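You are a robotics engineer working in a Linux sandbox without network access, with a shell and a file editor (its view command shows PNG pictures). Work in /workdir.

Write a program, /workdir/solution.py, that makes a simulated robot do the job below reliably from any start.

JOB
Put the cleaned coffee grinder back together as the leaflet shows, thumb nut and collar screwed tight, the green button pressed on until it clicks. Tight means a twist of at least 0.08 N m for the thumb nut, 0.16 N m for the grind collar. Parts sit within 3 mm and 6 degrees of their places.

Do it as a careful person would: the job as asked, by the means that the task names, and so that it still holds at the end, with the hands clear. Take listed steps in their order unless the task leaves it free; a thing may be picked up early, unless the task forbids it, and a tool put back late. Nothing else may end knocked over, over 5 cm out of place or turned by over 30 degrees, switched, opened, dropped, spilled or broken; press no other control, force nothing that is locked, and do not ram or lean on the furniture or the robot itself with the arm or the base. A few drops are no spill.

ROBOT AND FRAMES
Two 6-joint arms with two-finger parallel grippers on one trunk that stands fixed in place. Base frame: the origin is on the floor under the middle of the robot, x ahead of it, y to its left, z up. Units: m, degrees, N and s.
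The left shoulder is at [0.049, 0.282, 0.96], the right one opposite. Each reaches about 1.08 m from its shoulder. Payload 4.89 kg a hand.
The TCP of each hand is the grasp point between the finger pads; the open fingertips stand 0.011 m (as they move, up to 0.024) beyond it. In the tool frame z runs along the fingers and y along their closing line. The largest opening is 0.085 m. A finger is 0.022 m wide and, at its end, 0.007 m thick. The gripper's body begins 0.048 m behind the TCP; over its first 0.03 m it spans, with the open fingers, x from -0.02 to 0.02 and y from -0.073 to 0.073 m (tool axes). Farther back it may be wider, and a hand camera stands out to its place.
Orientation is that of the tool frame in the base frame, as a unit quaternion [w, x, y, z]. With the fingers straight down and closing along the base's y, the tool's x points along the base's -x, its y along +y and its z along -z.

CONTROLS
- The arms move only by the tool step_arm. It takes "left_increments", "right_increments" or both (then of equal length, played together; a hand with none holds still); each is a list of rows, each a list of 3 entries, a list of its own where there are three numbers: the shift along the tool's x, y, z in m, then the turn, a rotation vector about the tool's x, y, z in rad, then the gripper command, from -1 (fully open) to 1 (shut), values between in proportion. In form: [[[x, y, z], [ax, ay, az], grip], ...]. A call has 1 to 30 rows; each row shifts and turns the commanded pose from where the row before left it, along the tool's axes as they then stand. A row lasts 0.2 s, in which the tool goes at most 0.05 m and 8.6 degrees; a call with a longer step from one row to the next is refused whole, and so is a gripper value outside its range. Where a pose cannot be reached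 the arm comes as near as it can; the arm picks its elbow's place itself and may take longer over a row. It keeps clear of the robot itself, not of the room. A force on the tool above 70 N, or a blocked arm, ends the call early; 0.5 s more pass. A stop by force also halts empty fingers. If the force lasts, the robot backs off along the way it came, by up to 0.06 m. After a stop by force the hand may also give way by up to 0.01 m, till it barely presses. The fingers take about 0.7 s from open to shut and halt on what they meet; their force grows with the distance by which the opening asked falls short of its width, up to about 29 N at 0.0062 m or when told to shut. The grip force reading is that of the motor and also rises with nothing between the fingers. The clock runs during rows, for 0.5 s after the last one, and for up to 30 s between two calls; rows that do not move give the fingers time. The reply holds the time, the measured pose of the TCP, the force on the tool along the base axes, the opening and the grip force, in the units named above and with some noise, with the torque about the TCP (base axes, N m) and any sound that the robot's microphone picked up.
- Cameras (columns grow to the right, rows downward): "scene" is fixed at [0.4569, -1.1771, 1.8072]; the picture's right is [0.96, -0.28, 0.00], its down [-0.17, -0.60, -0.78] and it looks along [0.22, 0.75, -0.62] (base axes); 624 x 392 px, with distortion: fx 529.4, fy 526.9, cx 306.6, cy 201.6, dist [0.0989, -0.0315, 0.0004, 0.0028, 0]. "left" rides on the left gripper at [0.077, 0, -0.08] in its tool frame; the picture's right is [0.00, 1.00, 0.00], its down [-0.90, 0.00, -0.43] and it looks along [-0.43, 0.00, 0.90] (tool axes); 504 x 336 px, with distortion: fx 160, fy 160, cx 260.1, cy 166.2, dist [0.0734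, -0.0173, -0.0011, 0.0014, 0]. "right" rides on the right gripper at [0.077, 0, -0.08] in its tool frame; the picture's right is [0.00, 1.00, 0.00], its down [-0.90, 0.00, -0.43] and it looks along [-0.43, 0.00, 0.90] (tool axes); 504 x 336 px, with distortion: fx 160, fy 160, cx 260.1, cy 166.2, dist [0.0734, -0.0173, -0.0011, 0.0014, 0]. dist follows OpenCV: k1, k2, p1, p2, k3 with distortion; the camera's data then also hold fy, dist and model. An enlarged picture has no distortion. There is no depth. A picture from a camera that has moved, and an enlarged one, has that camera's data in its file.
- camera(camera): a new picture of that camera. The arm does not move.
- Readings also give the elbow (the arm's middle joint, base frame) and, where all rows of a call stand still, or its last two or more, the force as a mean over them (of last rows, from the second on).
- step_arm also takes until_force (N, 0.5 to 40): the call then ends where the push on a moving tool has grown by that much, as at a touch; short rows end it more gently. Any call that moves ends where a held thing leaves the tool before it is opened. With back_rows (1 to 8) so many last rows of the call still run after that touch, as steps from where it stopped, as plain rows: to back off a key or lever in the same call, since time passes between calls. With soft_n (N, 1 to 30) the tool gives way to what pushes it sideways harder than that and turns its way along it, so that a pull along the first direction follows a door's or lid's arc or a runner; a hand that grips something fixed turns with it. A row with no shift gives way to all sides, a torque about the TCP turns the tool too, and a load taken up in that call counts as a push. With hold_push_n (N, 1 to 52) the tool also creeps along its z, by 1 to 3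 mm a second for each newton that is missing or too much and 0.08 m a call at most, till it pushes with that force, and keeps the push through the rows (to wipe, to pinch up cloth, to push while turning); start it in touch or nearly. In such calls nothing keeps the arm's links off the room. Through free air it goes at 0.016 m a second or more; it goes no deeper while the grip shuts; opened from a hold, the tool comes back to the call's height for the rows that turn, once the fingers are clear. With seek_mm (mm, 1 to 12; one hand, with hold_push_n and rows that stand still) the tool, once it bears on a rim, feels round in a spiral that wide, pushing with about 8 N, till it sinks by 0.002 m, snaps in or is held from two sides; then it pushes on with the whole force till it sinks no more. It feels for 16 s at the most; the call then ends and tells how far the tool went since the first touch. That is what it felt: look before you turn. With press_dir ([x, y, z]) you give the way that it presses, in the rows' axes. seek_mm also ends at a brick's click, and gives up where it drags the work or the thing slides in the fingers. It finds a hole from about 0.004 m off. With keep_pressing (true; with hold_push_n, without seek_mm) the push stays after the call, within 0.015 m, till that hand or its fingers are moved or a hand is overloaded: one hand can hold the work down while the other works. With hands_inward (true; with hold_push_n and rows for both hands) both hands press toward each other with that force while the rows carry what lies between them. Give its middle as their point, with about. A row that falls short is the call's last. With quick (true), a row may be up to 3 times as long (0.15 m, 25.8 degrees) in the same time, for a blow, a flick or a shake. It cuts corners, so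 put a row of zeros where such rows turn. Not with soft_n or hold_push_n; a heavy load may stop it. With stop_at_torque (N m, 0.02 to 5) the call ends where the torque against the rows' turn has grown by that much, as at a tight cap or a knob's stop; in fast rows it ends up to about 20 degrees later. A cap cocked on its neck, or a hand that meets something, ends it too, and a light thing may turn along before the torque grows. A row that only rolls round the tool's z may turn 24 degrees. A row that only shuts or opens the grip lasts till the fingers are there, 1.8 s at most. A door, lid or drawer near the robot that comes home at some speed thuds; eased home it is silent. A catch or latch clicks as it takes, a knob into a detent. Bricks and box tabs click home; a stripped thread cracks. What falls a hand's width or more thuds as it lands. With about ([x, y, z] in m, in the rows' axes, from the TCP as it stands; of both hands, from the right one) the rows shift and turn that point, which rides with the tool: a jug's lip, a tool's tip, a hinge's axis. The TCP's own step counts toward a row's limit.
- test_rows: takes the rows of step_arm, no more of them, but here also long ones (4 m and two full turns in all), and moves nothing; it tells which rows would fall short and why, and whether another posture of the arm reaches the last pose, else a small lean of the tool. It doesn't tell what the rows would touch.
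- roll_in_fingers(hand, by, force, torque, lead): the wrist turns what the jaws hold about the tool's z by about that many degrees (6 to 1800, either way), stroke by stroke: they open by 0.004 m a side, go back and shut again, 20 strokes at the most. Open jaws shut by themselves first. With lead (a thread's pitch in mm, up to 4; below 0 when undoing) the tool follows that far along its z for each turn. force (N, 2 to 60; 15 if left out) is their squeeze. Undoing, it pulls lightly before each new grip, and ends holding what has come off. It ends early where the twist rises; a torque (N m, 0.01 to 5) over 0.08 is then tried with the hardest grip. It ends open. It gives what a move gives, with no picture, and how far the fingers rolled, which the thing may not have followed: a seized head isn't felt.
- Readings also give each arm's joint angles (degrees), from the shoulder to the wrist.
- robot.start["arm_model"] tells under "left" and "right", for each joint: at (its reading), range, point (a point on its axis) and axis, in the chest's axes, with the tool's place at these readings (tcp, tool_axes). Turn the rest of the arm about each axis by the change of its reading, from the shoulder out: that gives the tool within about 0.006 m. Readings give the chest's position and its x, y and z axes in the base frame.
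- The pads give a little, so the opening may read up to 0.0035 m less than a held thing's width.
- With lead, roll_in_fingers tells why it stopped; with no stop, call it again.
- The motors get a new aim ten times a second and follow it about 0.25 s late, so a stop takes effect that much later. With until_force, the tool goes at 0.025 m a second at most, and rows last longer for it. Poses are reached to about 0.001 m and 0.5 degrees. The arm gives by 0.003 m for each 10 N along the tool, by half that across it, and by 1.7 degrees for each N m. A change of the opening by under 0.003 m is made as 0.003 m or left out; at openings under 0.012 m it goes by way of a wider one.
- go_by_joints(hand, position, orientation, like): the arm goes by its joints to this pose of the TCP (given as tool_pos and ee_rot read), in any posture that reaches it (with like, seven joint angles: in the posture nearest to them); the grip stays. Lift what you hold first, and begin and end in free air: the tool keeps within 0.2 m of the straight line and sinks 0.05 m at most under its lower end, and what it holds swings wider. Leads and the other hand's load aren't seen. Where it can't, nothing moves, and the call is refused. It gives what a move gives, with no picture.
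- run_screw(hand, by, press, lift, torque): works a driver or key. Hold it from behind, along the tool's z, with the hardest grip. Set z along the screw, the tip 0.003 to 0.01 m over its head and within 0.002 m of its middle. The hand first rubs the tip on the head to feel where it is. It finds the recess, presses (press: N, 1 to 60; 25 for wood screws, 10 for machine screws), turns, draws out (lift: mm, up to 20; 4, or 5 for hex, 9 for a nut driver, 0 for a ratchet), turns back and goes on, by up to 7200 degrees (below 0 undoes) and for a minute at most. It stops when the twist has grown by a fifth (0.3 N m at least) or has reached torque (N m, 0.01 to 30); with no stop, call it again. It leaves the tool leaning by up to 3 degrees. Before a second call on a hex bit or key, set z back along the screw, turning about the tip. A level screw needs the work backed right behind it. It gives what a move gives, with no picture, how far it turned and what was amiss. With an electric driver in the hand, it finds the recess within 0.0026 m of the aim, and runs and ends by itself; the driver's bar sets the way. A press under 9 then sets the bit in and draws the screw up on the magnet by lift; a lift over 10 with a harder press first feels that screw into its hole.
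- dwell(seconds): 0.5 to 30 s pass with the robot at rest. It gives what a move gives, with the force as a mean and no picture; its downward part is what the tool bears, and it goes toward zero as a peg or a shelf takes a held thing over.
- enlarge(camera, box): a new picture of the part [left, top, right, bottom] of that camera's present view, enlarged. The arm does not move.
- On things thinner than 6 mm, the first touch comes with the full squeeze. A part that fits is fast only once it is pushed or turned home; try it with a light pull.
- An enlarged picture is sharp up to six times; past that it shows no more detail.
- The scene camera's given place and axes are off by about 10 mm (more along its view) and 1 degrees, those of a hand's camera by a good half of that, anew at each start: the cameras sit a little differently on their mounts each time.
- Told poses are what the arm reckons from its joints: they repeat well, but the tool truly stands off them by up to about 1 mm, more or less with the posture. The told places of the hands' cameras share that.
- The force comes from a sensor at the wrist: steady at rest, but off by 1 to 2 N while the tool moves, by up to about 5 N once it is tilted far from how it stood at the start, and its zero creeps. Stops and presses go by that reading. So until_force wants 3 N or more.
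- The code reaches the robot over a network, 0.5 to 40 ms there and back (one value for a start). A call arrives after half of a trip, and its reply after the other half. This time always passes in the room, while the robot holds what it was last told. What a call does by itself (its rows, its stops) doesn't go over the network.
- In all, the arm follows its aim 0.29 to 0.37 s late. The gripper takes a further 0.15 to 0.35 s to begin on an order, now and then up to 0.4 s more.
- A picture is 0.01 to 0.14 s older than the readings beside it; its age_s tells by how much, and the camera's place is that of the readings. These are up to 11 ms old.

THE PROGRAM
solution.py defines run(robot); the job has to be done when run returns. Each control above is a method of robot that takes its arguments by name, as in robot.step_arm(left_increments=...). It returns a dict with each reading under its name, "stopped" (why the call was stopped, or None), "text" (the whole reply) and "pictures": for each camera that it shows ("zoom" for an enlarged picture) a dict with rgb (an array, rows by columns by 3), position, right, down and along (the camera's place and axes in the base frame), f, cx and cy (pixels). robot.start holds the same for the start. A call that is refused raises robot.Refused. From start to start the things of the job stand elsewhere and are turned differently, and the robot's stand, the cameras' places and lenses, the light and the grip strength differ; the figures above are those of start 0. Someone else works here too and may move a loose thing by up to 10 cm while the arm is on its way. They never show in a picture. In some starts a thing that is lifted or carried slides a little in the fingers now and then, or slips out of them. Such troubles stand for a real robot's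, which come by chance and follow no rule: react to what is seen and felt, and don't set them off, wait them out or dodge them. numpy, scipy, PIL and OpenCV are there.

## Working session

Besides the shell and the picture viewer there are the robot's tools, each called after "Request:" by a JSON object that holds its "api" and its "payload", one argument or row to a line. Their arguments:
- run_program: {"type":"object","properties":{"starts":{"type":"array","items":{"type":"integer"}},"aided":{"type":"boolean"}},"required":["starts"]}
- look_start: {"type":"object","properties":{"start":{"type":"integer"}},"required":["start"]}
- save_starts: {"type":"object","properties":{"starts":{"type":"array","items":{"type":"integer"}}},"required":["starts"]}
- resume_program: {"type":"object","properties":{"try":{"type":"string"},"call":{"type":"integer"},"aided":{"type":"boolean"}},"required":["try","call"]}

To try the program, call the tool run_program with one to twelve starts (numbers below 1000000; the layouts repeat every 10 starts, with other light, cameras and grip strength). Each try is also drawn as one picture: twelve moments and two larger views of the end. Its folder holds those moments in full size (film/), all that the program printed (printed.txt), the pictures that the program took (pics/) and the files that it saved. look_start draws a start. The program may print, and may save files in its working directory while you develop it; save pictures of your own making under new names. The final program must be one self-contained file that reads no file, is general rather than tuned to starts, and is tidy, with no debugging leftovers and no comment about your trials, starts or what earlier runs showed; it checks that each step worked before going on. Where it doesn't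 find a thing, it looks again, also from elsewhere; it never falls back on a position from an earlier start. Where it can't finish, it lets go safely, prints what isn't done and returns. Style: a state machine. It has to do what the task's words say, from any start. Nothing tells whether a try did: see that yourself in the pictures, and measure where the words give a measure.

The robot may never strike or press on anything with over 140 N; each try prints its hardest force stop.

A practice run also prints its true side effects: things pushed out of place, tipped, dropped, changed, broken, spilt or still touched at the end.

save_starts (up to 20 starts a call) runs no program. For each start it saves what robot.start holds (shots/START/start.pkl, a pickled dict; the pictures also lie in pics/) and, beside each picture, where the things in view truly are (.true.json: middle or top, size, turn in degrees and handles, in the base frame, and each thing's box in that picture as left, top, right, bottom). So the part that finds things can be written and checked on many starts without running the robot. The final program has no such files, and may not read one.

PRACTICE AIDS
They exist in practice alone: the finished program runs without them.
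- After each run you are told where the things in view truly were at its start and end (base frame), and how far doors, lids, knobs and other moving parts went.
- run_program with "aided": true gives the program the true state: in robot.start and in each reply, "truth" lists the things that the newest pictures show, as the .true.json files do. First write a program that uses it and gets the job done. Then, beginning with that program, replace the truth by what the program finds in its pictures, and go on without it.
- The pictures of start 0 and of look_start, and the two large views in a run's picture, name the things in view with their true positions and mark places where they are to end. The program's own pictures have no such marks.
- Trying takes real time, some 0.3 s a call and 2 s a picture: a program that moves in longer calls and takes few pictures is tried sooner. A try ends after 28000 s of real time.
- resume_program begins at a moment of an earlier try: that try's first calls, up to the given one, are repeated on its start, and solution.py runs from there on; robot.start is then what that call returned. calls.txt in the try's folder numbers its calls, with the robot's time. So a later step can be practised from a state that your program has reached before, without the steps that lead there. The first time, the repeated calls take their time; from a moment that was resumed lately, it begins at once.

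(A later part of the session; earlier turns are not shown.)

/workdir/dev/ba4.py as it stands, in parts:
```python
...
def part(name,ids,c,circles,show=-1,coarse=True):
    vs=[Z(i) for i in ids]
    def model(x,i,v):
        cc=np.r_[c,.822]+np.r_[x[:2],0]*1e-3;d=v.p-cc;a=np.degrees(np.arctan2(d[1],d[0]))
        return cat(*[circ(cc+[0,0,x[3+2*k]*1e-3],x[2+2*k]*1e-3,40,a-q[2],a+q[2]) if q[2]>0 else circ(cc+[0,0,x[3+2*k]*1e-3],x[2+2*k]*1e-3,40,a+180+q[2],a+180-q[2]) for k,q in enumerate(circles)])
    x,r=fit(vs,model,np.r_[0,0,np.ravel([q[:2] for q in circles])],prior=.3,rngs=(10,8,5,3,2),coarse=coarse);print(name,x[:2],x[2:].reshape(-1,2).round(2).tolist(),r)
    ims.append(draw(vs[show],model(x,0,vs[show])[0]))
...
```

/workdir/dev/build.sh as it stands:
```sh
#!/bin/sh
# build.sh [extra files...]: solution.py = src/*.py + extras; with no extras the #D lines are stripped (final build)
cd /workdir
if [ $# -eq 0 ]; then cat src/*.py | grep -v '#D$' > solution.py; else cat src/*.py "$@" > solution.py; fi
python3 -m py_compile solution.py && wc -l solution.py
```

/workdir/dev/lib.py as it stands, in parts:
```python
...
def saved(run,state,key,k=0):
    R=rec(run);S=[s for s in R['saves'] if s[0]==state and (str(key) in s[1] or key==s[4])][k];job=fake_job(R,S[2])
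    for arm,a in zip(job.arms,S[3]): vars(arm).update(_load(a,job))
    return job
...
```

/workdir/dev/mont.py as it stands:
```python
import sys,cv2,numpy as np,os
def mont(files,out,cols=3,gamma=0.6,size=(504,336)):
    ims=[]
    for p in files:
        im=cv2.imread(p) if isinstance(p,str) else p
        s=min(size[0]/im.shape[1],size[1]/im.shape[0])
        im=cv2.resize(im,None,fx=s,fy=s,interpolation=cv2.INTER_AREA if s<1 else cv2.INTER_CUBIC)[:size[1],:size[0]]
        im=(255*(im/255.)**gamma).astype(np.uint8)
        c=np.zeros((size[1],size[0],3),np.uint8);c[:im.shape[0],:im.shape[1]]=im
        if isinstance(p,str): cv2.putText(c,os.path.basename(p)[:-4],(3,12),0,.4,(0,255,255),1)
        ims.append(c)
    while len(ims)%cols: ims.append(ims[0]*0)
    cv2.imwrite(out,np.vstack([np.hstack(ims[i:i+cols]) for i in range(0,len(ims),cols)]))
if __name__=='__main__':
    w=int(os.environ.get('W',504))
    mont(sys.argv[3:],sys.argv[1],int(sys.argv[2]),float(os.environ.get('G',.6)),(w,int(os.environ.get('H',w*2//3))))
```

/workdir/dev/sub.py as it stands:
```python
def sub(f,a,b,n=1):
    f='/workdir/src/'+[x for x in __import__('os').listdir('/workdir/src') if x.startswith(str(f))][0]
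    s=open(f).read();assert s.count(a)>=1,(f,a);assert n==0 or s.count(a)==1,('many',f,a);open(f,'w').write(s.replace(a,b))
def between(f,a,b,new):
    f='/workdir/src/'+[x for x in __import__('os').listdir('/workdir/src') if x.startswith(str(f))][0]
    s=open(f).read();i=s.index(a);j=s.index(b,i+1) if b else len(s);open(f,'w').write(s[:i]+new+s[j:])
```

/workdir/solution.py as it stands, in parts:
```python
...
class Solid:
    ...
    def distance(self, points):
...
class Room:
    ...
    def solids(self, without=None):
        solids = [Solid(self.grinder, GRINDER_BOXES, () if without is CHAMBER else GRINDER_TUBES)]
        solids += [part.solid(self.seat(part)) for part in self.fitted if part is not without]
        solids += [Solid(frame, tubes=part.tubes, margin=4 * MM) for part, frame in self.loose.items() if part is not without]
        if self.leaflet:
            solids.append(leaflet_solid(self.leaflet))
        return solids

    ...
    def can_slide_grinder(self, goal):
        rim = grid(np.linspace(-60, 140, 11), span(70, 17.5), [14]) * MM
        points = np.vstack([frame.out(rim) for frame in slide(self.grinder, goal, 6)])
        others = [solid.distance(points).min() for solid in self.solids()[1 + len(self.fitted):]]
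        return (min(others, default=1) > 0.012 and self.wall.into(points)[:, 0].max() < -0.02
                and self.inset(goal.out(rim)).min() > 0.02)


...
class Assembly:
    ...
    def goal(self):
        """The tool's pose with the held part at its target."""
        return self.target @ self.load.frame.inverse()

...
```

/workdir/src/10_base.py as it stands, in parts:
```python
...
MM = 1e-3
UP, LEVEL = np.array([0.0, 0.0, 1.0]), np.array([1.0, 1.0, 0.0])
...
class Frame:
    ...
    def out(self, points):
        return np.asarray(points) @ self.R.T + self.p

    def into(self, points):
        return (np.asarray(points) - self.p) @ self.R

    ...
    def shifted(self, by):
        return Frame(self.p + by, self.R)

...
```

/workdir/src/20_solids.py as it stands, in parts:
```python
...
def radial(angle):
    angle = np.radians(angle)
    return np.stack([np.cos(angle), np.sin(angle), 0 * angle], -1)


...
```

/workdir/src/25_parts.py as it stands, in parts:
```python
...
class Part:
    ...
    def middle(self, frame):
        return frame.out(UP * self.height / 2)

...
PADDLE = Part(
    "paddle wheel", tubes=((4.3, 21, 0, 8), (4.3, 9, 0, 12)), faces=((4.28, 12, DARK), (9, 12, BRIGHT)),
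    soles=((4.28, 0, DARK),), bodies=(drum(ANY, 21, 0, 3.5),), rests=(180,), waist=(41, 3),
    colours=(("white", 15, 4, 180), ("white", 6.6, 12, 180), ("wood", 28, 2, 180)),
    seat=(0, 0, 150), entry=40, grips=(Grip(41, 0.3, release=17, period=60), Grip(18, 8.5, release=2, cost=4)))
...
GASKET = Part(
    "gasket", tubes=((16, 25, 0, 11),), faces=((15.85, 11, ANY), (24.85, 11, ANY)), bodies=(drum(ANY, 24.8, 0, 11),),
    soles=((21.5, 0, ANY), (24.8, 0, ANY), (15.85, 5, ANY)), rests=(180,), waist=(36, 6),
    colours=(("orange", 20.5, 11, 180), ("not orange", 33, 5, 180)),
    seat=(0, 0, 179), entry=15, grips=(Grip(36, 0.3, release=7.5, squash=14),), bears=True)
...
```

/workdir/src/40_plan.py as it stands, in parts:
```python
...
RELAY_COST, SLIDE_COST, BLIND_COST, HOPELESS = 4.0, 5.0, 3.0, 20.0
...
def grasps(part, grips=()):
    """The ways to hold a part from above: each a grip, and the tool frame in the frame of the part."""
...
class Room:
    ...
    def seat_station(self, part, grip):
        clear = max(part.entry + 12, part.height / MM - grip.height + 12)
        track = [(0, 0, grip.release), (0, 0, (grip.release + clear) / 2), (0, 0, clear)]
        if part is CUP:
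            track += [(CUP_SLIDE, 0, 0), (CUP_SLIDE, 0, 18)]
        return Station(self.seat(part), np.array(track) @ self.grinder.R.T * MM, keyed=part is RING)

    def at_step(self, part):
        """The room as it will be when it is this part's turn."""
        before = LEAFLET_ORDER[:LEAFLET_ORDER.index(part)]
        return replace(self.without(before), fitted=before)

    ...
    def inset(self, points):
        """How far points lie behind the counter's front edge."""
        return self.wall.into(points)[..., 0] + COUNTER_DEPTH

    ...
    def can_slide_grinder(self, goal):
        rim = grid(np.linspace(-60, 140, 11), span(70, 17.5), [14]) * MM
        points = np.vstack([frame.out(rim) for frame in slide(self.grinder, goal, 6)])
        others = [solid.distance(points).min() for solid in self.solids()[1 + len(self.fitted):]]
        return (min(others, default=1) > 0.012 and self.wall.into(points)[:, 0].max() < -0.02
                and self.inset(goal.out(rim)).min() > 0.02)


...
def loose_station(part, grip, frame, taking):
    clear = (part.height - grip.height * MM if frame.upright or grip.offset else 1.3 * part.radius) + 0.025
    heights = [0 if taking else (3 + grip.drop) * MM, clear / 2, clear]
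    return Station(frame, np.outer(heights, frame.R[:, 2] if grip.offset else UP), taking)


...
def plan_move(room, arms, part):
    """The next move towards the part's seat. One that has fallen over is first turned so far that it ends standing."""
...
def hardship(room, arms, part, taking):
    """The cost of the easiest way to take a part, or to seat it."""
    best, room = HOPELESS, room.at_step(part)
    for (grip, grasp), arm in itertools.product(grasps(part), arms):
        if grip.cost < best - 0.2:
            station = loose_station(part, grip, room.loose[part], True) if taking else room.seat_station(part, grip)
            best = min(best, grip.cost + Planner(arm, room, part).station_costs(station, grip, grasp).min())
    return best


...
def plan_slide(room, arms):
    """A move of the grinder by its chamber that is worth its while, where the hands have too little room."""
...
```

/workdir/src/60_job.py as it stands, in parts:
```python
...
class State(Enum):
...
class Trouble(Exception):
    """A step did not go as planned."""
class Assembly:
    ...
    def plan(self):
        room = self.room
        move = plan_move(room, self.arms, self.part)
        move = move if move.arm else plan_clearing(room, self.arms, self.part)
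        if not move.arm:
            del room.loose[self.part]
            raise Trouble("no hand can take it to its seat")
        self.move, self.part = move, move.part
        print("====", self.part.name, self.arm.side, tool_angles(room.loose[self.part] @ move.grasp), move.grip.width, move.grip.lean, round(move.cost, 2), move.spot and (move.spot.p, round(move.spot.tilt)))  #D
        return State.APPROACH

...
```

```bash
cd /workdir && cat src/25_parts*; cat dev/x_slip.py; cat dev/t_right.py | head -60
```

```text
# ---------------------------------------------------------------- the grinder and its parts

@dataclass(frozen=True)
class Grip:
    """A way to hold a part, in mm."""
    width: float        # what the fingers close on
    height: float       # that of the fingers' lowest corner
    offset: float = 0   # from the part's axis to the wall that is pinched
    release: float = 0  # how far over its seat the fingers have to let the part go
    squash: float = 0   # by how much a soft part gives
    period: float = 0   # the angle between the spins at which it holds best
    cost: float = 0
    lean: float = 0     # of the hand against the part's axis
    drop: float = 0     # how far under the part the fingertips stand as it is set down

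    @property
    def wide(self):
        return min(FULL_OPENING, (self.width + self.squash + 16) * MM)

    @property
    def slack(self):
        return (self.width + self.squash + 9) * MM


@dataclass(frozen=True)
class Part:
    """A round part. Its frame lies in the middle of its foot; all sizes are in mm."""
    name: str
    tubes: tuple
    faces: tuple = ()       # circles seen from above: radius, height, contrast
    soles: tuple = ()       # circles seen from below
    bodies: tuple = ()      # what makes up its outline
    band: tuple = ()        # colour, radius and height of marks that tell its ends apart
    rests: tuple = ()       # the tilts at which it may lie after a fall
    waist: tuple = ()       # width, height and offset of where it is held to be turned over
    colours: tuple = ()     # colour, radius, height and half the arc's angle about the near side
    seat: tuple = (0, 0, 0)  # its place in the grinder's frame
    entry: float = 0        # how far over its seat it first meets the grinder
    grips: tuple = ()
    proud: float = 0        # how far over its seat it stands until it is pressed or screwed home
    pitch: float = 0        # of its thread, if it is screwed on
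    torque: float = 0       # the twist (N m) at which it counts as tight
    bears: bool = False     # whether later parts are centred on it

    @property
    def radius(self):
        return max(tube[1] for tube in self.tubes) * MM

    @property
    def height(self):
        return max(tube[3] for tube in self.tubes) * MM

    @property
    def extent(self):
        return max(self.radius, self.height / 2)

    def middle(self, frame):
        return frame.out(UP * self.height / 2)

    def lift(self, tilt):
        """How high the middle of its foot is when it touches the ground at a tilt."""
        corners = [corner for body in self.bodies for corner in body.profile] + [face[:2] for face in self.faces]
        return (corners @ radial(tilt - 90)[:2]).max(initial=0) * MM

    def resting(self, place, tilt, yaw):
        """Its frame when it lies over a place, with its top tilted towards the yaw."""
        axes = turn("z", yaw) @ turn("y", tilt)
        return Frame(place + self.lift(tilt) * UP - axes[:, 2] * LEVEL * self.height / 2, axes)

    def solid(self, frame):
        return Solid(frame, tubes=self.tubes)

    def edges(self, eye):
        circles = self.faces if eye[2] > self.height else self.soles if eye[2] < 0 else ()
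        rows = [arc(radius, height, 0, 360, contrast) for radius, height, contrast in circles]
        for body in self.bodies:
            outline = body.outline(eye, [circle[:2] for circle in circles])
            for other in self.bodies:
                if other is not body:
                    points = outline[:, None, POINT]
                    steps = np.arange(-0.06 if other.contrast == body.contrast else 0, 0.061, 2 * MM)
                    outline = outline[~other.contains(points + unit(eye - points) * steps[:, None]).any(1)]
            rows.append(outline)
        return np.vstack(rows)


def drum(contrast, radius, foot, top, rounding=0.0):
    shoulder = ((radius - 0.3 * rounding, top - 0.3 * rounding), (radius - rounding, top)) if rounding else ()
    return Body(contrast, ((radius, foot), (radius, top - rounding), *shoulder))


FINGERTIPS = Grip(0, 0)
BUTTON = Part(
    "green button", tubes=((0, 11, 0, 15),), soles=((4.1, 0, DARK),), bodies=(drum(GREEN, 11, 0, 15, 2.5),),
    band=("not green", 2, 0), rests=(88, 180), waist=(22, 6),
    colours=(("green", 7, 15, 180), ("not green", 19, 8, 180)),
    seat=(121.5, 52, 14), entry=8, grips=(Grip(22, 2.5),), proud=1)
CUP = Part(
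    "grounds cup", tubes=((26, 28, 0, 70), (0, 28, 0, 2)), faces=((26.4, 70, DARK), (28, 70, BRIGHT)),
    soles=((27.5, 0, ANY),), bodies=(Body(ANY, ((27.5, 0), (28, 70))),),
    band=("black", 12, 70), rests=(90, 180), waist=(55, 35),
    colours=(("grey", 20, 70, 180), ("black", 23, 70, 180), ("not black", 31, 70, 70), ("wood", 35, 0, 60)),
    seat=(86, 0, 14), entry=6,
    grips=(Grip(55, 42), Grip(55, 55, cost=0.7), Grip(6, 50, 25, cost=2), Grip(6, 50, -25, cost=2)))
PADDLE = Part(
    "paddle wheel", tubes=((4.3, 21, 0, 8), (4.3, 9, 0, 12)), faces=((4.28, 12, DARK), (9, 12, BRIGHT)),
    soles=((4.28, 0, DARK),), bodies=(drum(ANY, 21, 0, 3.5),), rests=(180,), waist=(41, 3),
    colours=(("white", 15, 4, 180), ("white", 6.6, 12, 180), ("wood", 28, 2, 180)),
    seat=(0, 0, 150), entry=40, grips=(Grip(41, 0.3, release=17, period=60), Grip(18, 8.5, release=2, cost=4)))
CONE = Part(
    "cone burr", tubes=((4.3, 13.5, 0, 8), (4.3, 11.5, 0, 18)), faces=((4.28, 18, DARK), (9, 18, ANY)),
    soles=((4.28, 0, DARK), (13.4, 0, ANY)), bodies=(Body(ANY, ((13.4, 0), (12.1, 9), (9, 18))),),
    rests=(90, 180), waist=(26.5, 5),
    colours=(("white", 6.6, 18, 180), ("wood", 18, 0, 100), ("wood", 24, 9, 180)),
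    seat=(0, 0, 162), entry=28, grips=(Grip(26.5, 0.3, release=6),))
NUT = Part(
    "thumb nut", tubes=((3.3, 9.5, 0, 14),), faces=((3.2, 14, DARK), (9.5, 14, ANY)), bodies=(drum(ANY, 9.5, 0, 14),),
    soles=((4.25, 0, ANY), (9.5, 0, ANY)), rests=(90, 180), waist=(19, 7),
    colours=(("vivid", 6.5, 14, 180), ("not vivid", 18, 7, 180)),
    seat=(0, 0, 180), entry=10, grips=(Grip(19, 2),), proud=6, pitch=1, torque=0.08)
RING = Part(
    "ring burr", tubes=((15.4, 21.5, 0, 26), (15.4, 25, 0, 12)), faces=((15.4, 26, DARK), (19, 26, BRIGHT)),
    soles=((15.4, 0, DARK), (19, 0, BRIGHT)), bodies=(drum(DARK, 21.3, 0, 26),),
    band=("red", 23, 5), rests=(90, 180), waist=(44, 15),
    colours=(("white", 17.2, 26, 180), ("black", 21.5, 22, 50), ("not white", 9, 26, 180)),
    seat=(0, 0, 158), entry=36, grips=(Grip(42.5, 13),), bears=True)
GASKET = Part(
    "gasket", tubes=((16, 25, 0, 11),), faces=((15.85, 11, ANY), (24.85, 11, ANY)), bodies=(drum(ANY, 24.8, 0, 11),),
    soles=((21.5, 0, ANY), (24.8, 0, ANY), (15.85, 5, ANY)), rests=(180,), waist=(36, 6),
    colours=(("orange", 20.5, 11, 180), ("not orange", 33, 5, 180)),
    seat=(0, 0, 179), entry=15, grips=(Grip(36, 0.3, release=7.5, squash=14),), bears=True)
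COLLAR = Part(
    "grind collar", tubes=((26, 30, 0, 50),), faces=((26, 50, ANY),), bodies=(drum(ANY, 30, 0, 50),),
    soles=((26, 0, ANY),), band=("ticks", 30, 9), rests=(90, 180), waist=(60, 25),
    colours=(("black", 26, 50, 180), ("black", 17, 50, 180), ("black", 5, 50, 180), ("black", 27, 15, 60),
             ("not black", 35, 0, 100), ("not black", 35, 50, -100)),
    seat=(0, 0, 150), entry=44, grips=(Grip(60, 26),), proud=4.5, pitch=2, torque=0.16, bears=True)
HOPPER = Part(
    "bean hopper", tubes=((52, 55, 42, 85), (41, 55, 33, 43), (31, 45, 23, 33), (22, 34, 13, 23), (19, 23, 0, 14)),
    faces=((55, 85, ANY), (52, 85, ANY), (22.1, 14, DARK)), bodies=(Body(ANY, ((23, 14), (55, 42), (55, 85))),),
    colours=(("black", 20.3, 14, 180), ("not black", 28, 20, 180), ("not black", 42, 34, 180), ("wood", 54, 60, 180)),
    rests=(55, 90), seat=(0, 0, 190), entry=10, grips=(Grip(4, 62, 53), Grip(4, 62, -53)), bears=True)
GUARD = Part(
    "finger guard", tubes=((0, 18, 0, 22), (0, 25, 21, 26), (0, 16, 21, 30), (0, 6.5, 0, 55)),
    bodies=(drum(DARK, 18.4, 0, 7), drum(DARK, 21, 7, 10), Body(DARK, ((25, 22), (25, 24), (7, 33))),
            drum(DARK, 6.8, 33, 55, 1.5)),
    colours=(("black", 21, 24, 180), ("black", 12, 27, 180), ("not black", 30, 24, -100), ("not black", 30, 0, 100)),
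    rests=(121,), waist=(42, 8.5), seat=(0, 0, 197), entry=78, grips=(Grip(14, 33),))
LID = Part(
    "hopper lid", tubes=((47, 51, 0, 7), (0, 56, 7, 12), (0, 10.5, 7, 29)),
    bodies=(drum(DARK, 50.5, 0, 7), drum(DARK, 55.8, 7.5, 11.3, 1), drum(BRIGHT, 10.5, 27, 29, 1.5)),
    colours=(("black", 50, 11, 180), ("black", 35, 11, 180), ("white", 5, 29, 180), ("not black", 64, 8, 180)),
    band=("white", 5, 29), rests=(159, 180), waist=(4, 1.5, 49), seat=(0, 0, 268), entry=8, grips=(Grip(21, 14),))
LEAFLET_ORDER = (BUTTON, CUP, PADDLE, CONE, NUT, RING, GASKET, COLLAR, HOPPER, GUARD, LID)

# The grinder's frame lies on the counter under its shaft, with x towards its front.
CAP_HEIGHT = 150
GRINDER_BOXES = ((-60, 140, -70, 70, 0, 14, 3), (-55.5, 55.5, -55.5, 55.5, 0, 150, 10), (50, 76, -12, 12, 106, 127, 0),
                 (61, 107, 29.5, 33.5, 0, 20, 0), (61, 107, -33.5, -29.5, 0, 20, 0))
GRINDER_TUBES = ((22, 25.7, 150, 166), (0, 4, 150, 190))
LEDGES = ((80, 0, 14), (115, 0, 14), (85, 50, 14), (85, -50, 14), (120, -45, 14))
CHAMBER = Part("burr chamber", tubes=GRINDER_TUBES, grips=(Grip(51, 151.5),))


def rib_edges(eye):
    """The upper edges of the paddle wheel's six ribs, two of which lie along y."""
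    return np.vstack([line(*(radial(angle) * radius + out + 8 * UP for radius in (11, 20)), out, BRIGHT, 8)
                      for angle in range(30, 360, 60) for out in radial(angle + np.array([-90, 90]))])


def rim_edges():
    """The chamber's rim: two arcs of seven straight pieces, with a slot on either side."""
    rows = []
    for middle in (0, 180):
        corners = middle + np.linspace(-77.25, 77.25, 8)
        for a, b in zip(corners, corners[1:]):
            for radius, contrast in ((25.65, BRIGHT), (22.35, DARK)):
                rows.append(line(radial(a) * radius, radial(b) * radius, radial((a + b) / 2), contrast, 6))
        for a, side in ((corners[0], -90), (corners[-1], 90)):
            rows.append(line(radial(a) * 25.65, radial(a) * 22.35, radial(a + side), BRIGHT, 3))
    rows = np.vstack(rows)
    rows[:, POINT] += 166 * MM * UP
    return rows


def housing_edges(eye):
    """The black cap's outline on the far sides, and the red housing's borders on the near ones."""
    rows = []
    for side in (0, 90, 180, 270):
        out, along = radial(side), radial(side + 90)
        corner = ((out + along) * 34.3)[:2]
        for half, height, contrast, sign, limits in ((53.8, 148.7, DARK, -1, (50, 20)), (55.3, 142.3, GREY, 1, (72, 120)),
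                                                     (55.3, 14, BRIGHT, 1, (72, 120))):
            if sign * (eye @ out / MM - limits[0]) > 0:
                middle = out * half + UP * height
                rows.append(line(middle - along * 34.3, middle + along * 34.3, out, contrast, 16))
            if sign * (eye @ radial(side + 45) / MM - limits[1]) > 0:
                rows.append(arc(half - 34.3, height, side + 10, side + 80, contrast, step=10, centre=corner))
    return np.vstack(rows)


def pin_edges(eye):
    pin = np.array(BUTTON.seat, float)
    near = heading(eye - pin * MM)
    rows = [arc(2.8, 22, 0, 360, ANY, step=12, centre=pin[:2])]
    for out in radial(near + np.array([-88, 88])):
        rows.append(line(pin + 4 * out + 2 * UP, pin + 4 * out + 7 * UP, out, BRIGHT, 6))
    return np.vstack(rows)


def plate_edges(eye, bare_pin):
    """The base plate's outline, its rails and the button's pin, as far as the housing leaves them in sight."""
    rows = [pin_edges(eye)] if bare_pin else []
    for side in (-1, 1):
        for rail in (-31.5, 31.5):
            rows.append(line((62, rail + side * 1.9, 19.7), (106, rail + side * 1.9, 19.7), (0, side, 0), BRIGHT))
        rows.append(line((107, 30 * side, 19.7), (107, 33 * side, 19.7), (1, 0, 0), BRIGHT, 4))
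    corners = np.array([(136, -66, 0), (136, 66, 0), (-56, 66, 0), (-56, -66, 0), (136, -66, 0)])
    for side, a, b in zip((0, 90, 180, 270), corners, corners[1:]):
        height = UP * (4 if (eye / MM - a) @ radial(side) > 4 else 10)
        rows.append(line(a + height, b + height, radial(side), GREY, 24, fillet=4))
    rows = np.vstack(rows)
    return rows[~hidden(rows[:, POINT], eye, [Solid(Frame(), GRINDER_BOXES[1:3])], 3 * MM)]


# The leaflet's frame lies in the middle of its lower edge, with x towards the reader.
LEAFLET_HALF_WIDTH, LEAFLET_LENGTH, LEAFLET_LEAN = 210, 300, 28


def leaflet_points(across, along):
    flat = grid([0], across, along) * MM
    return flat @ turn("y", -LEAFLET_LEAN).T


def leaflet_solid(frame):
    board = frame @ Frame(R=turn("y", -LEAFLET_LEAN))
    return Solid(board, ((-170, 0, -LEAFLET_HALF_WIDTH, LEAFLET_HALF_WIDTH, 0, LEAFLET_LENGTH, 0),), margin=8 * MM)
def _HOOK(job):
    rng=np.random.default_rng(int(abs(job.robot.start['pictures']['left']['cx'])*1000))
    done=set();carry=job.carry
    def dropping():
        part,arm,move=job.part,job.arm,job.move
        if part in done or part.name not in _DROPS or not job.choose_target(): return carry()
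        done.add(part)
        way=Planner(arm,job.room).route(arm.pose,job.goal.shifted(job.station.track[-1]),arm.opening,job.load) or [arm.pose.shifted(.02*UP)]
        k=int(rng.integers(2,4));poses=[arm.pose]+way[:k+3];poses+=poses[-1:]*(k+6-len(poses));g=1-2*min(.085,arm.opening+.008+move.grip.squash*MM)/.085
        arm.step([[a.into(b.p).tolist(),Rotation.from_matrix(a.R.T@b.R).as_rotvec().round(9).tolist(),g if i>=k else arm.grip] for i,(a,b) in enumerate(zip(poses,poses[1:]))])
        arm.follow([],rest=10);t=true_thing(job)
        print('\nDROP',part.name,'k',k,'tilt',t['tilt'],t['centre'],'holding',arm.holding,arm.opening)
        if not arm.holding: raise Trouble('dropped')
        return carry()
    job.carry=dropping;search=job.search
    job.search=lambda: State.GIVE_UP if job.visits[State.SEARCH,job.part]>5 else search()
    job.run()
_DROPS=[p.name for p in (CUP,CONE,NUT,RING,COLLAR,LID)]
from lib import *
mode,N=sys.argv[1],int(sys.argv[2]);only=sys.argv[3:] 
rng=np.random.default_rng(1)
def arms_of(S):
    rb=Obj();rb.start=S;return [Arm(rb,'left'),Arm(rb,'right')]
for part in LEAFLET_ORDER:
    if only and not any(o in part.name for o in only): continue
    for tilt in (part.rests if mode=='fall' else [0]):
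        res=[];t=time.time()
        for k in range(N):
            room,S=true_room(k%10);arms=arms_of(S);room=room.at_step(part);src=room.loose[part]
            while 1:
                a=rng.uniform(0,360);pl=src.p+radial(a)*rng.uniform(.03,.13 if mode=='fall' else .1);f=part.resting(pl,tilt,rng.uniform(0,360))
                S_=Load(part,f).spheres();P_=S_[:,:3].copy();P_[:,2]=np.maximum(P_[:,2],.85 if 0 else .828)
                if min(s.distance(P_).min() for s in room.solids(part))>(0 if mode=='fall' else .006) and .01<room.inset(P_).min() and room.inset(P_).max()<COUNTER_DEPTH-.002: break
            room.loose[part]=f;seq=''
            for _ in range(7):
                if mode=='fall' and room.loose[part].upright: break
                m=plan_move(room,arms,part)
                if not m.arm: m=plan_clearing(room,arms,part)
                if not m.arm: seq+=f'X({pl[0]:.2f},{pl[1]:.2f},w{(COUNTER_DEPTH-room.inset(pl))*100:.0f},g{room.solids()[0].distance(pl)*100:.0f},l{room.solids()[-1].distance(pl)*100:.0f})';break
                if not m.spot: seq+='s';break
                seq+='c' if m.part is not part else 'u' if m.spot.upright else 'l'
                room.loose[m.part]=Frame(m.spot.p*LEVEL+.822*UP) if m.spot.tilt<80 and m.spot.tilt<room.loose[m.part].tilt-5 else m.spot
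            res.append(f'{k%10}{seq}')
        print(part.name,tilt,f"fail {sum('X' in r for r in res)}/{N}",*res,round(time.time()-t),flush=True)
```

```bash
cd /workdir && python3 - <<'E'
import sys; sys.path.insert(0,'dev')
from sub import *
sub(60,'''        if not move.arm:
            del room.loose[self.part]
            raise Trouble("no hand''','''        if not move.arm and GASKET not in room.fitted and not self.visits[State.MAKE_ROOM, self.part]:
            return State.MAKE_ROOM
        if not move.arm:
            del room.loose[self.part]
            raise Trouble("no hand''')
sub(40,'''    """The cost of the easiest way to take a part, or to seat it."""
    best, room = HOPELESS, room.at_step(part)
    for (grip, grasp), arm in itertools.product(grasps(part), arms):
        if grip.cost < best - 0.2:
            station = loose_station(part, grip, room.loose[part], True) if taking else room.seat_station(part, grip)
''','''    """The cost of the easiest way to take a part, were it standing, or to seat it."""
    best, room, frame = HOPELESS, room.at_step(part), room.loose.get(part, Frame())
    frame = frame if frame.upright else Frame(part.middle(frame) * LEVEL + room.counter * UP)
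    for (grip, grasp), arm in itertools.product(grasps(part), arms):
        if grip.cost < best - 0.2:
            station = loose_station(part, grip, frame, True) if taking else room.seat_station(part, grip)
''')
E
dev/build.sh dev/rec.py; sed -n 1,200p dev/lib.py | grep -n "^def\|^class" ; grep -n -A12 "^def saved" dev/lib.py; cat dev/rec.py | head -60
```

```text
2268 solution.py
8:def draw(v,P,s=2,g=.6,col=(0,255,0)):
12:def survey(s,tags=('tile',)):
23:def true_room(s):
31:class Obj: pass
32:def rec(run):
34:def fake_job(R,data):
36:def true_frames(T):
40:def rview(R,n):
44:def overlay(v,edges,frame,s=1,g=.45):
46:def roommap(room,z=(.008,.03,.1),px=.0025,half=.65):
51:def saved(run,state,key,k=0):
55:def tool_of(r,h): return Frame(np.array(r[h+'_tool_pos']),Rotation.from_quat(np.roll(r[h+'_ee_rot'],-1)).as_matrix())
56:def trace(run,a,b,name,h):
62:def views_of(pat,state,last=True):
70:def label(im,t):
72:def show(F,W=300): mont(F,'/tmp/m.png',min(len(F),1520//W),1,(W,W*2//3))
73:def matched(v,edges,frame,g=.4):
51:def saved(run,state,key,k=0):
52-    R=rec(run);S=[s for s in R['saves'] if s[0]==state and (str(key) in s[1] or key==s[4])][k];job=fake_job(R,S[2])
53-    for arm,a in zip(job.arms,S[3]): vars(arm).update(_load(a,job))
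54-    return job
55-def tool_of(r,h): return Frame(np.array(r[h+'_tool_pos']),Rotation.from_quat(np.roll(r[h+'_ee_rot'],-1)).as_matrix())
56-def trace(run,a,b,name,h):
57-    for e in rec(run)['log']:
58-        r=e['reply']
59-        if a<=e['n']<=b and h+'_tool_pos' in r:
60-            t=[t for t in r.get('truth') or [] if t['name']==name];T=tool_of(r,h)
61-            print(e['n'],e['state'][:8],T.p/MM,tool_angles(T).round(),r[h+'_grip_width'],r[h+'_grasp_force'],r[h+'_wrist_force'],*((T.into(t[0]['centre'])/MM,t[0]['tilt'],t[0]['foot_top_z']) if t else ()))
62-def views_of(pat,state,last=True):
63-    """yield (run, view) for the last view of each visit of a state"""


# ================= dev recorder (not in the final program)
import pickle as _pk, base64 as _b64, zlib as _zl, traceback as _tb, dataclasses as _dc, enum as _en, time as _tm
np.set_printoptions(precision=2, suppress=True, linewidth=170)
_NAMES = {'green button': 'start button'}
class _Rec:
    def __init__(s, robot):
        s._r = robot; s.start = robot.start; s.Refused = robot.Refused; s.n = 0; s.log = []; s.truth = {}; s.state = ''; s.t = 0
        for t in robot.start.get('truth', []): s.truth[t['name']] = t
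    def __getattr__(s, name):
        f = getattr(s._r, name)
        def call(**k):
            o = f(**k); s.n += 1; s.t = o.get('time_s', s.t)
            for t in o.get('truth') or []: s.truth[t['name']] = t
            e = {a: b for a, b in o.items() if a != 'pictures'}
            for p in (o.get('pictures') or {}).values(): s.pic = e['pic'] = dict(p, rgb=cv2.imencode('.png', p['rgb'])[1])
            s.log.append(dict(n=s.n, call=name, args=k, reply=e, state=s.state))
            if o['stopped']: print(f'   [{s.n}] stop:', o['stopped'].split(';')[0].replace('the force on the tool changed by as much as was asked','touch').replace('stopped in ','')[:200])
            for l in o['text'].split('\n'):
                if name not in ('enlarge', 'camera') and l and ('short' in l or not l.startswith(('every row', 'left', 'right', 'time_s', 'chest', 'stopped in', 'stops so far'))): print(f'   [{s.n}] >>', l[:300])
            return o
        return call
def _dump(o):
    if isinstance(o, Part): return ('#P', o.name)
    if isinstance(o, Arm): return ('#A', o.side)
    if isinstance(o, _Rec): return ('#R',)
    if isinstance(o, _en.Enum): return ('#E', o.name)
    if type(o).__name__ in globals() and hasattr(o, '__dict__') and not isinstance(o, dict): return ('#O', type(o).__name__, _dump(vars(o)))
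    if isinstance(o, dict): return ('#D', type(o), [(_dump(a), _dump(b)) for a, b in o.items()])
    if isinstance(o, (list, set, tuple)): return ('#L', type(o), [_dump(a) for a in o])
    return o
def _load(o, job):
    if isinstance(o, tuple) and o and isinstance(o[0], str) and o[0][:1] == '#':
        if o[0] == '#P': return [p for p in LEAFLET_ORDER if p.name == o[1]][0]
        if o[0] == '#A': return job.arms[o[1] == 'right']
        if o[0] == '#R': return job.robot
        if o[0] == '#E': return State[o[1]]
        if o[0] == '#D': return o[1]({_load(a, job): _load(b, job) for a, b in o[2]})
        if o[0] == '#L': return o[1](_load(a, job) for a in o[2])
        x = Room() if o[1] == 'Room' else object.__new__(globals()[o[1]]); vars(x).update(_load(o[2], job)); return x
    return o
_RESUME = None
_STOP = None
_HOOK = None
def true_thing(job): return job.robot.truth.get(_NAMES.get(job.part.name, job.part.name), {})
def truth_of(job, part):
    t = job.robot.truth.get(_NAMES.get(part.name, part.name)); b = job.robot.truth.get('grinder body')
    if not t or not b: return ''
    R = turn('z', b['yaw'] - 90); G = Frame(np.r_[b['centre'][:2], .822] - .04 * R[:, 0], R)
    return f"truth xy {G.into(t['centre'])[:2] / MM} z {(np.array(t['foot_top_z']) - .822) / MM} tilt {t['tilt']} yaw {wrap(t['yaw'] - b['yaw']):.0f} body {b['centre'][:2]} {b['yaw']}"
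def run(robot):
    global print
    import builtins, functools; logf = open('log.txt', 'w'); print = functools.partial(builtins.print, file=logf, flush=True)
    rec = _Rec(robot); saves = []; views = []
    state = None
    if _RESUME:
        start, state, data, arms, rec.n = _pk.loads(_zl.decompress(_b64.b64decode(_RESUME)))
        rec.start = start
    job = Assembly(rec)
```

```bash
cd /workdir && dev/py <<'E'
for run in ('061_start124','061_start126'):
    job=saved(run,'PLAN','paddle',1) if 0 else None
    R=rec(run);S=[s for s in R['saves'] if s[0].lower()=='plan' and 'paddle' in s[1]]
    job=saved(run,S[0][0],'paddle',len(S)-1)
    room=job.room;t=time.time()
    print(run,room.loose[PADDLE].p,room.loose[PADDLE].tilt,room.grinder.into(room.loose[PADDLE].p))
    m=plan_slide(room,job.arms);print(m.arm and (m.arm.side,(m.spot.p-room.grinder.p)/MM,m.spot.yaw-room.grinder.yaw),m.cost,round(time.time()-t))
    if m.arm:
        room.grinder=m.spot;m=plan_move(room,job.arms,PADDLE);print(m.cost,round(time.time()-t))
E
```

```text
061_start124 [0.91 0.24 0.82] 0.0 [-0.09 -0.02 -0.  ]
None 15.93319667919003 0
061_start126 [ 0.9  -0.04  0.83] 180.0 [-0.02  0.15  0.01]
('left', array([-24.75,  24.75,   0.  ]), 0.0) 7.665665876821628 6
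9.936769444719094 24
```

```bash
cd /workdir && dev/py <<'E'
run='061_start124'
R=rec(run);S=[s for s in R['saves'] if s[0].lower()=='plan' and 'paddle' in s[1]]
job=saved(run,S[0][0],'paddle',len(S)-1);room=job.room
print({p.name:(room.grinder.into(f.p)[:2]/MM).round() for p,f in room.loose.items()}, room.inset(room.grinder.out((.14,0,0))))
for a in range(0,360,45):
    print(a,[(room.can_slide_grinder(room.grinder.shifted(d*radial(a))),round(hardship(replace(room,grinder=room.grinder.shifted(d*radial(a))),job.arms,PADDLE,True),1)) for d in (.035,.07,.1)])
E
```

```text
{'hopper lid': array([110., 323.]), 'thumb nut': array([ 31., 414.]), 'gasket': array([ 176., -148.]), 'cone burr': array([  46., -380.]), 'grind collar': array([ -38., -152.]), 'finger guard': array([  78., -150.]), 'bean hopper': array([124., 178.]), 'ring burr': array([ 178., -405.]), 'paddle wheel': array([-85., -23.])} 0.07335712447648557
0 [(np.False_, 20.0), (np.False_, 20.0), (np.False_, 20.0)]
45 [(np.False_, 20.0), (np.False_, 20.0), (np.False_, 20.0)]
90 [(np.False_, 20.0), (np.False_, 20.0), (np.False_, np.float64(9.1))]
135 [(np.False_, np.float64(3.3)), (np.False_, np.float64(0.4)), (np.False_, np.float64(0.0))]
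180 [(np.False_, np.float64(0.4)), (np.False_, np.float64(0.0)), (np.False_, np.float64(0.0))]
225 [(np.False_, np.float64(0.3)), (np.False_, np.float64(0.0)), (np.False_, np.float64(0.0))]
270 [(np.False_, np.float64(5.1)), (np.False_, np.float64(0.0)), (np.False_, np.float64(0.0))]
315 [(np.False_, 20.0), (np.False_, np.float64(4.9)), (np.False_, np.float64(1.5))]
```

```bash
cd /workdir && python3 - <<'E'
import sys; sys.path.insert(0,'dev')
from sub import *
sub(40,'''        others = [solid.distance(points).min() for solid in self.solids()[1 + len(self.fitted):]]
        return (min(others, default=1) > 0.012 and self.wall.into(points)[:, 0].max() < -0.02
                and self.inset(goal.out(rim)).min() > 0.02)
''','''        clear = all(solid.distance(points).min() > min(solid.distance(self.grinder.out(rim)).min(), 0.012)
                    for solid in self.solids()[1 + len(self.fitted):])
        return clear and self.wall.into(points)[:, 0].max() < -0.02 and self.inset(goal.out(rim)).min() > 0.02
''')
E
dev/build.sh dev/rec.py; dev/py <<'E'
for run in ('061_start124',):
    R=rec(run);S=[s for s in R['saves'] if s[0].lower()=='plan' and 'paddle' in s[1]]
    job=saved(run,S[0][0],'paddle',len(S)-1)
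    room=job.room;t=time.time()
    m=plan_slide(room,job.arms);print(m.arm and (m.arm.side,(m.spot.p-room.grinder.p)/MM,m.spot.yaw-room.grinder.yaw),m.cost,round(time.time()-t))
    if m.arm:
        room.grinder=m.spot;m=plan_move(room,job.arms,PADDLE);print(m.cost,round(time.time()-t))
E
dev/build.sh; awk 'length>120' solution.py | wc -l; grep -n "#" solution.py | grep -v "^.*# ----" | cut -c1-170
```

```text
2268 solution.py
('left', array([-35.,   0.,   0.]), 0.0) 2.1246185927000254 1
0.42000418630663366 1
2141 solution.py
27
25:MOST_FOLD = 53  # of the wrist to either side; beyond it the camera meets the arm
201:# An edge sample is a row: point, tangent, outward direction, radius of its rounding and
202:# contrast (how the inner side looks against the outer one, as weights for red, green and blue).
286:    width: float        # what the fingers close on
287:    height: float       # that of the fingers' lowest corner
288:    offset: float = 0   # from the part's axis to the wall that is pinched
289:    release: float = 0  # how far over its seat the fingers have to let the part go
290:    squash: float = 0   # by how much a soft part gives
291:    period: float = 0   # the angle between the spins at which it holds best
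293:    lean: float = 0     # of the hand against the part's axis
294:    drop: float = 0     # how far under the part the fingertips stand as it is set down
310:    faces: tuple = ()       # circles seen from above: radius, height, contrast
311:    soles: tuple = ()       # circles seen from below
312:    bodies: tuple = ()      # what makes up its outline
313:    band: tuple = ()        # colour, radius and height of marks that tell its ends apart
314:    rests: tuple = ()       # the tilts at which it may lie after a fall
315:    waist: tuple = ()       # width, height and offset of where it is held to be turned over
316:    colours: tuple = ()     # colour, radius, height and half the arc's angle about the near side
317:    seat: tuple = (0, 0, 0)  # its place in the grinder's frame
318:    entry: float = 0        # how far over its seat it first meets the grinder
320:    proud: float = 0        # how far over its seat it stands until it is pressed or screwed home
321:    pitch: float = 0        # of its thread, if it is screwed on
322:    torque: float = 0       # the twist (N m) at which it counts as tight
323:    bears: bool = False     # whether later parts are centred on it
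436:# The grinder's frame lies on the counter under its shaft, with x towards its front.
506:# The leaflet's frame lies in the middle of its lower edge, with x towards the reader.
986:    squash: float = 0  # the share of its width by which it is squeezed
1065:    misses: Counter = field(default_factory=Counter)  # how often each grip has failed
1541:# Where the hands look from, one after the other: distance ahead, distance to either side, lean.
1584:        self.troubled = False   # something has gone wrong since the last survey
1585:        self.felt = False       # the part was felt to come to rest on its seat
1586:        self.fast = False       # it has been pressed or screwed home
1587:        self.turned = 0         # how far it has been screwed down
1588:        self.upset = set()      # the parts that may have fallen over
1589:        self.hunts = Counter()  # how often each has been looked for as a fallen one
1607:    # -- helpers
1781:    # -- states
```

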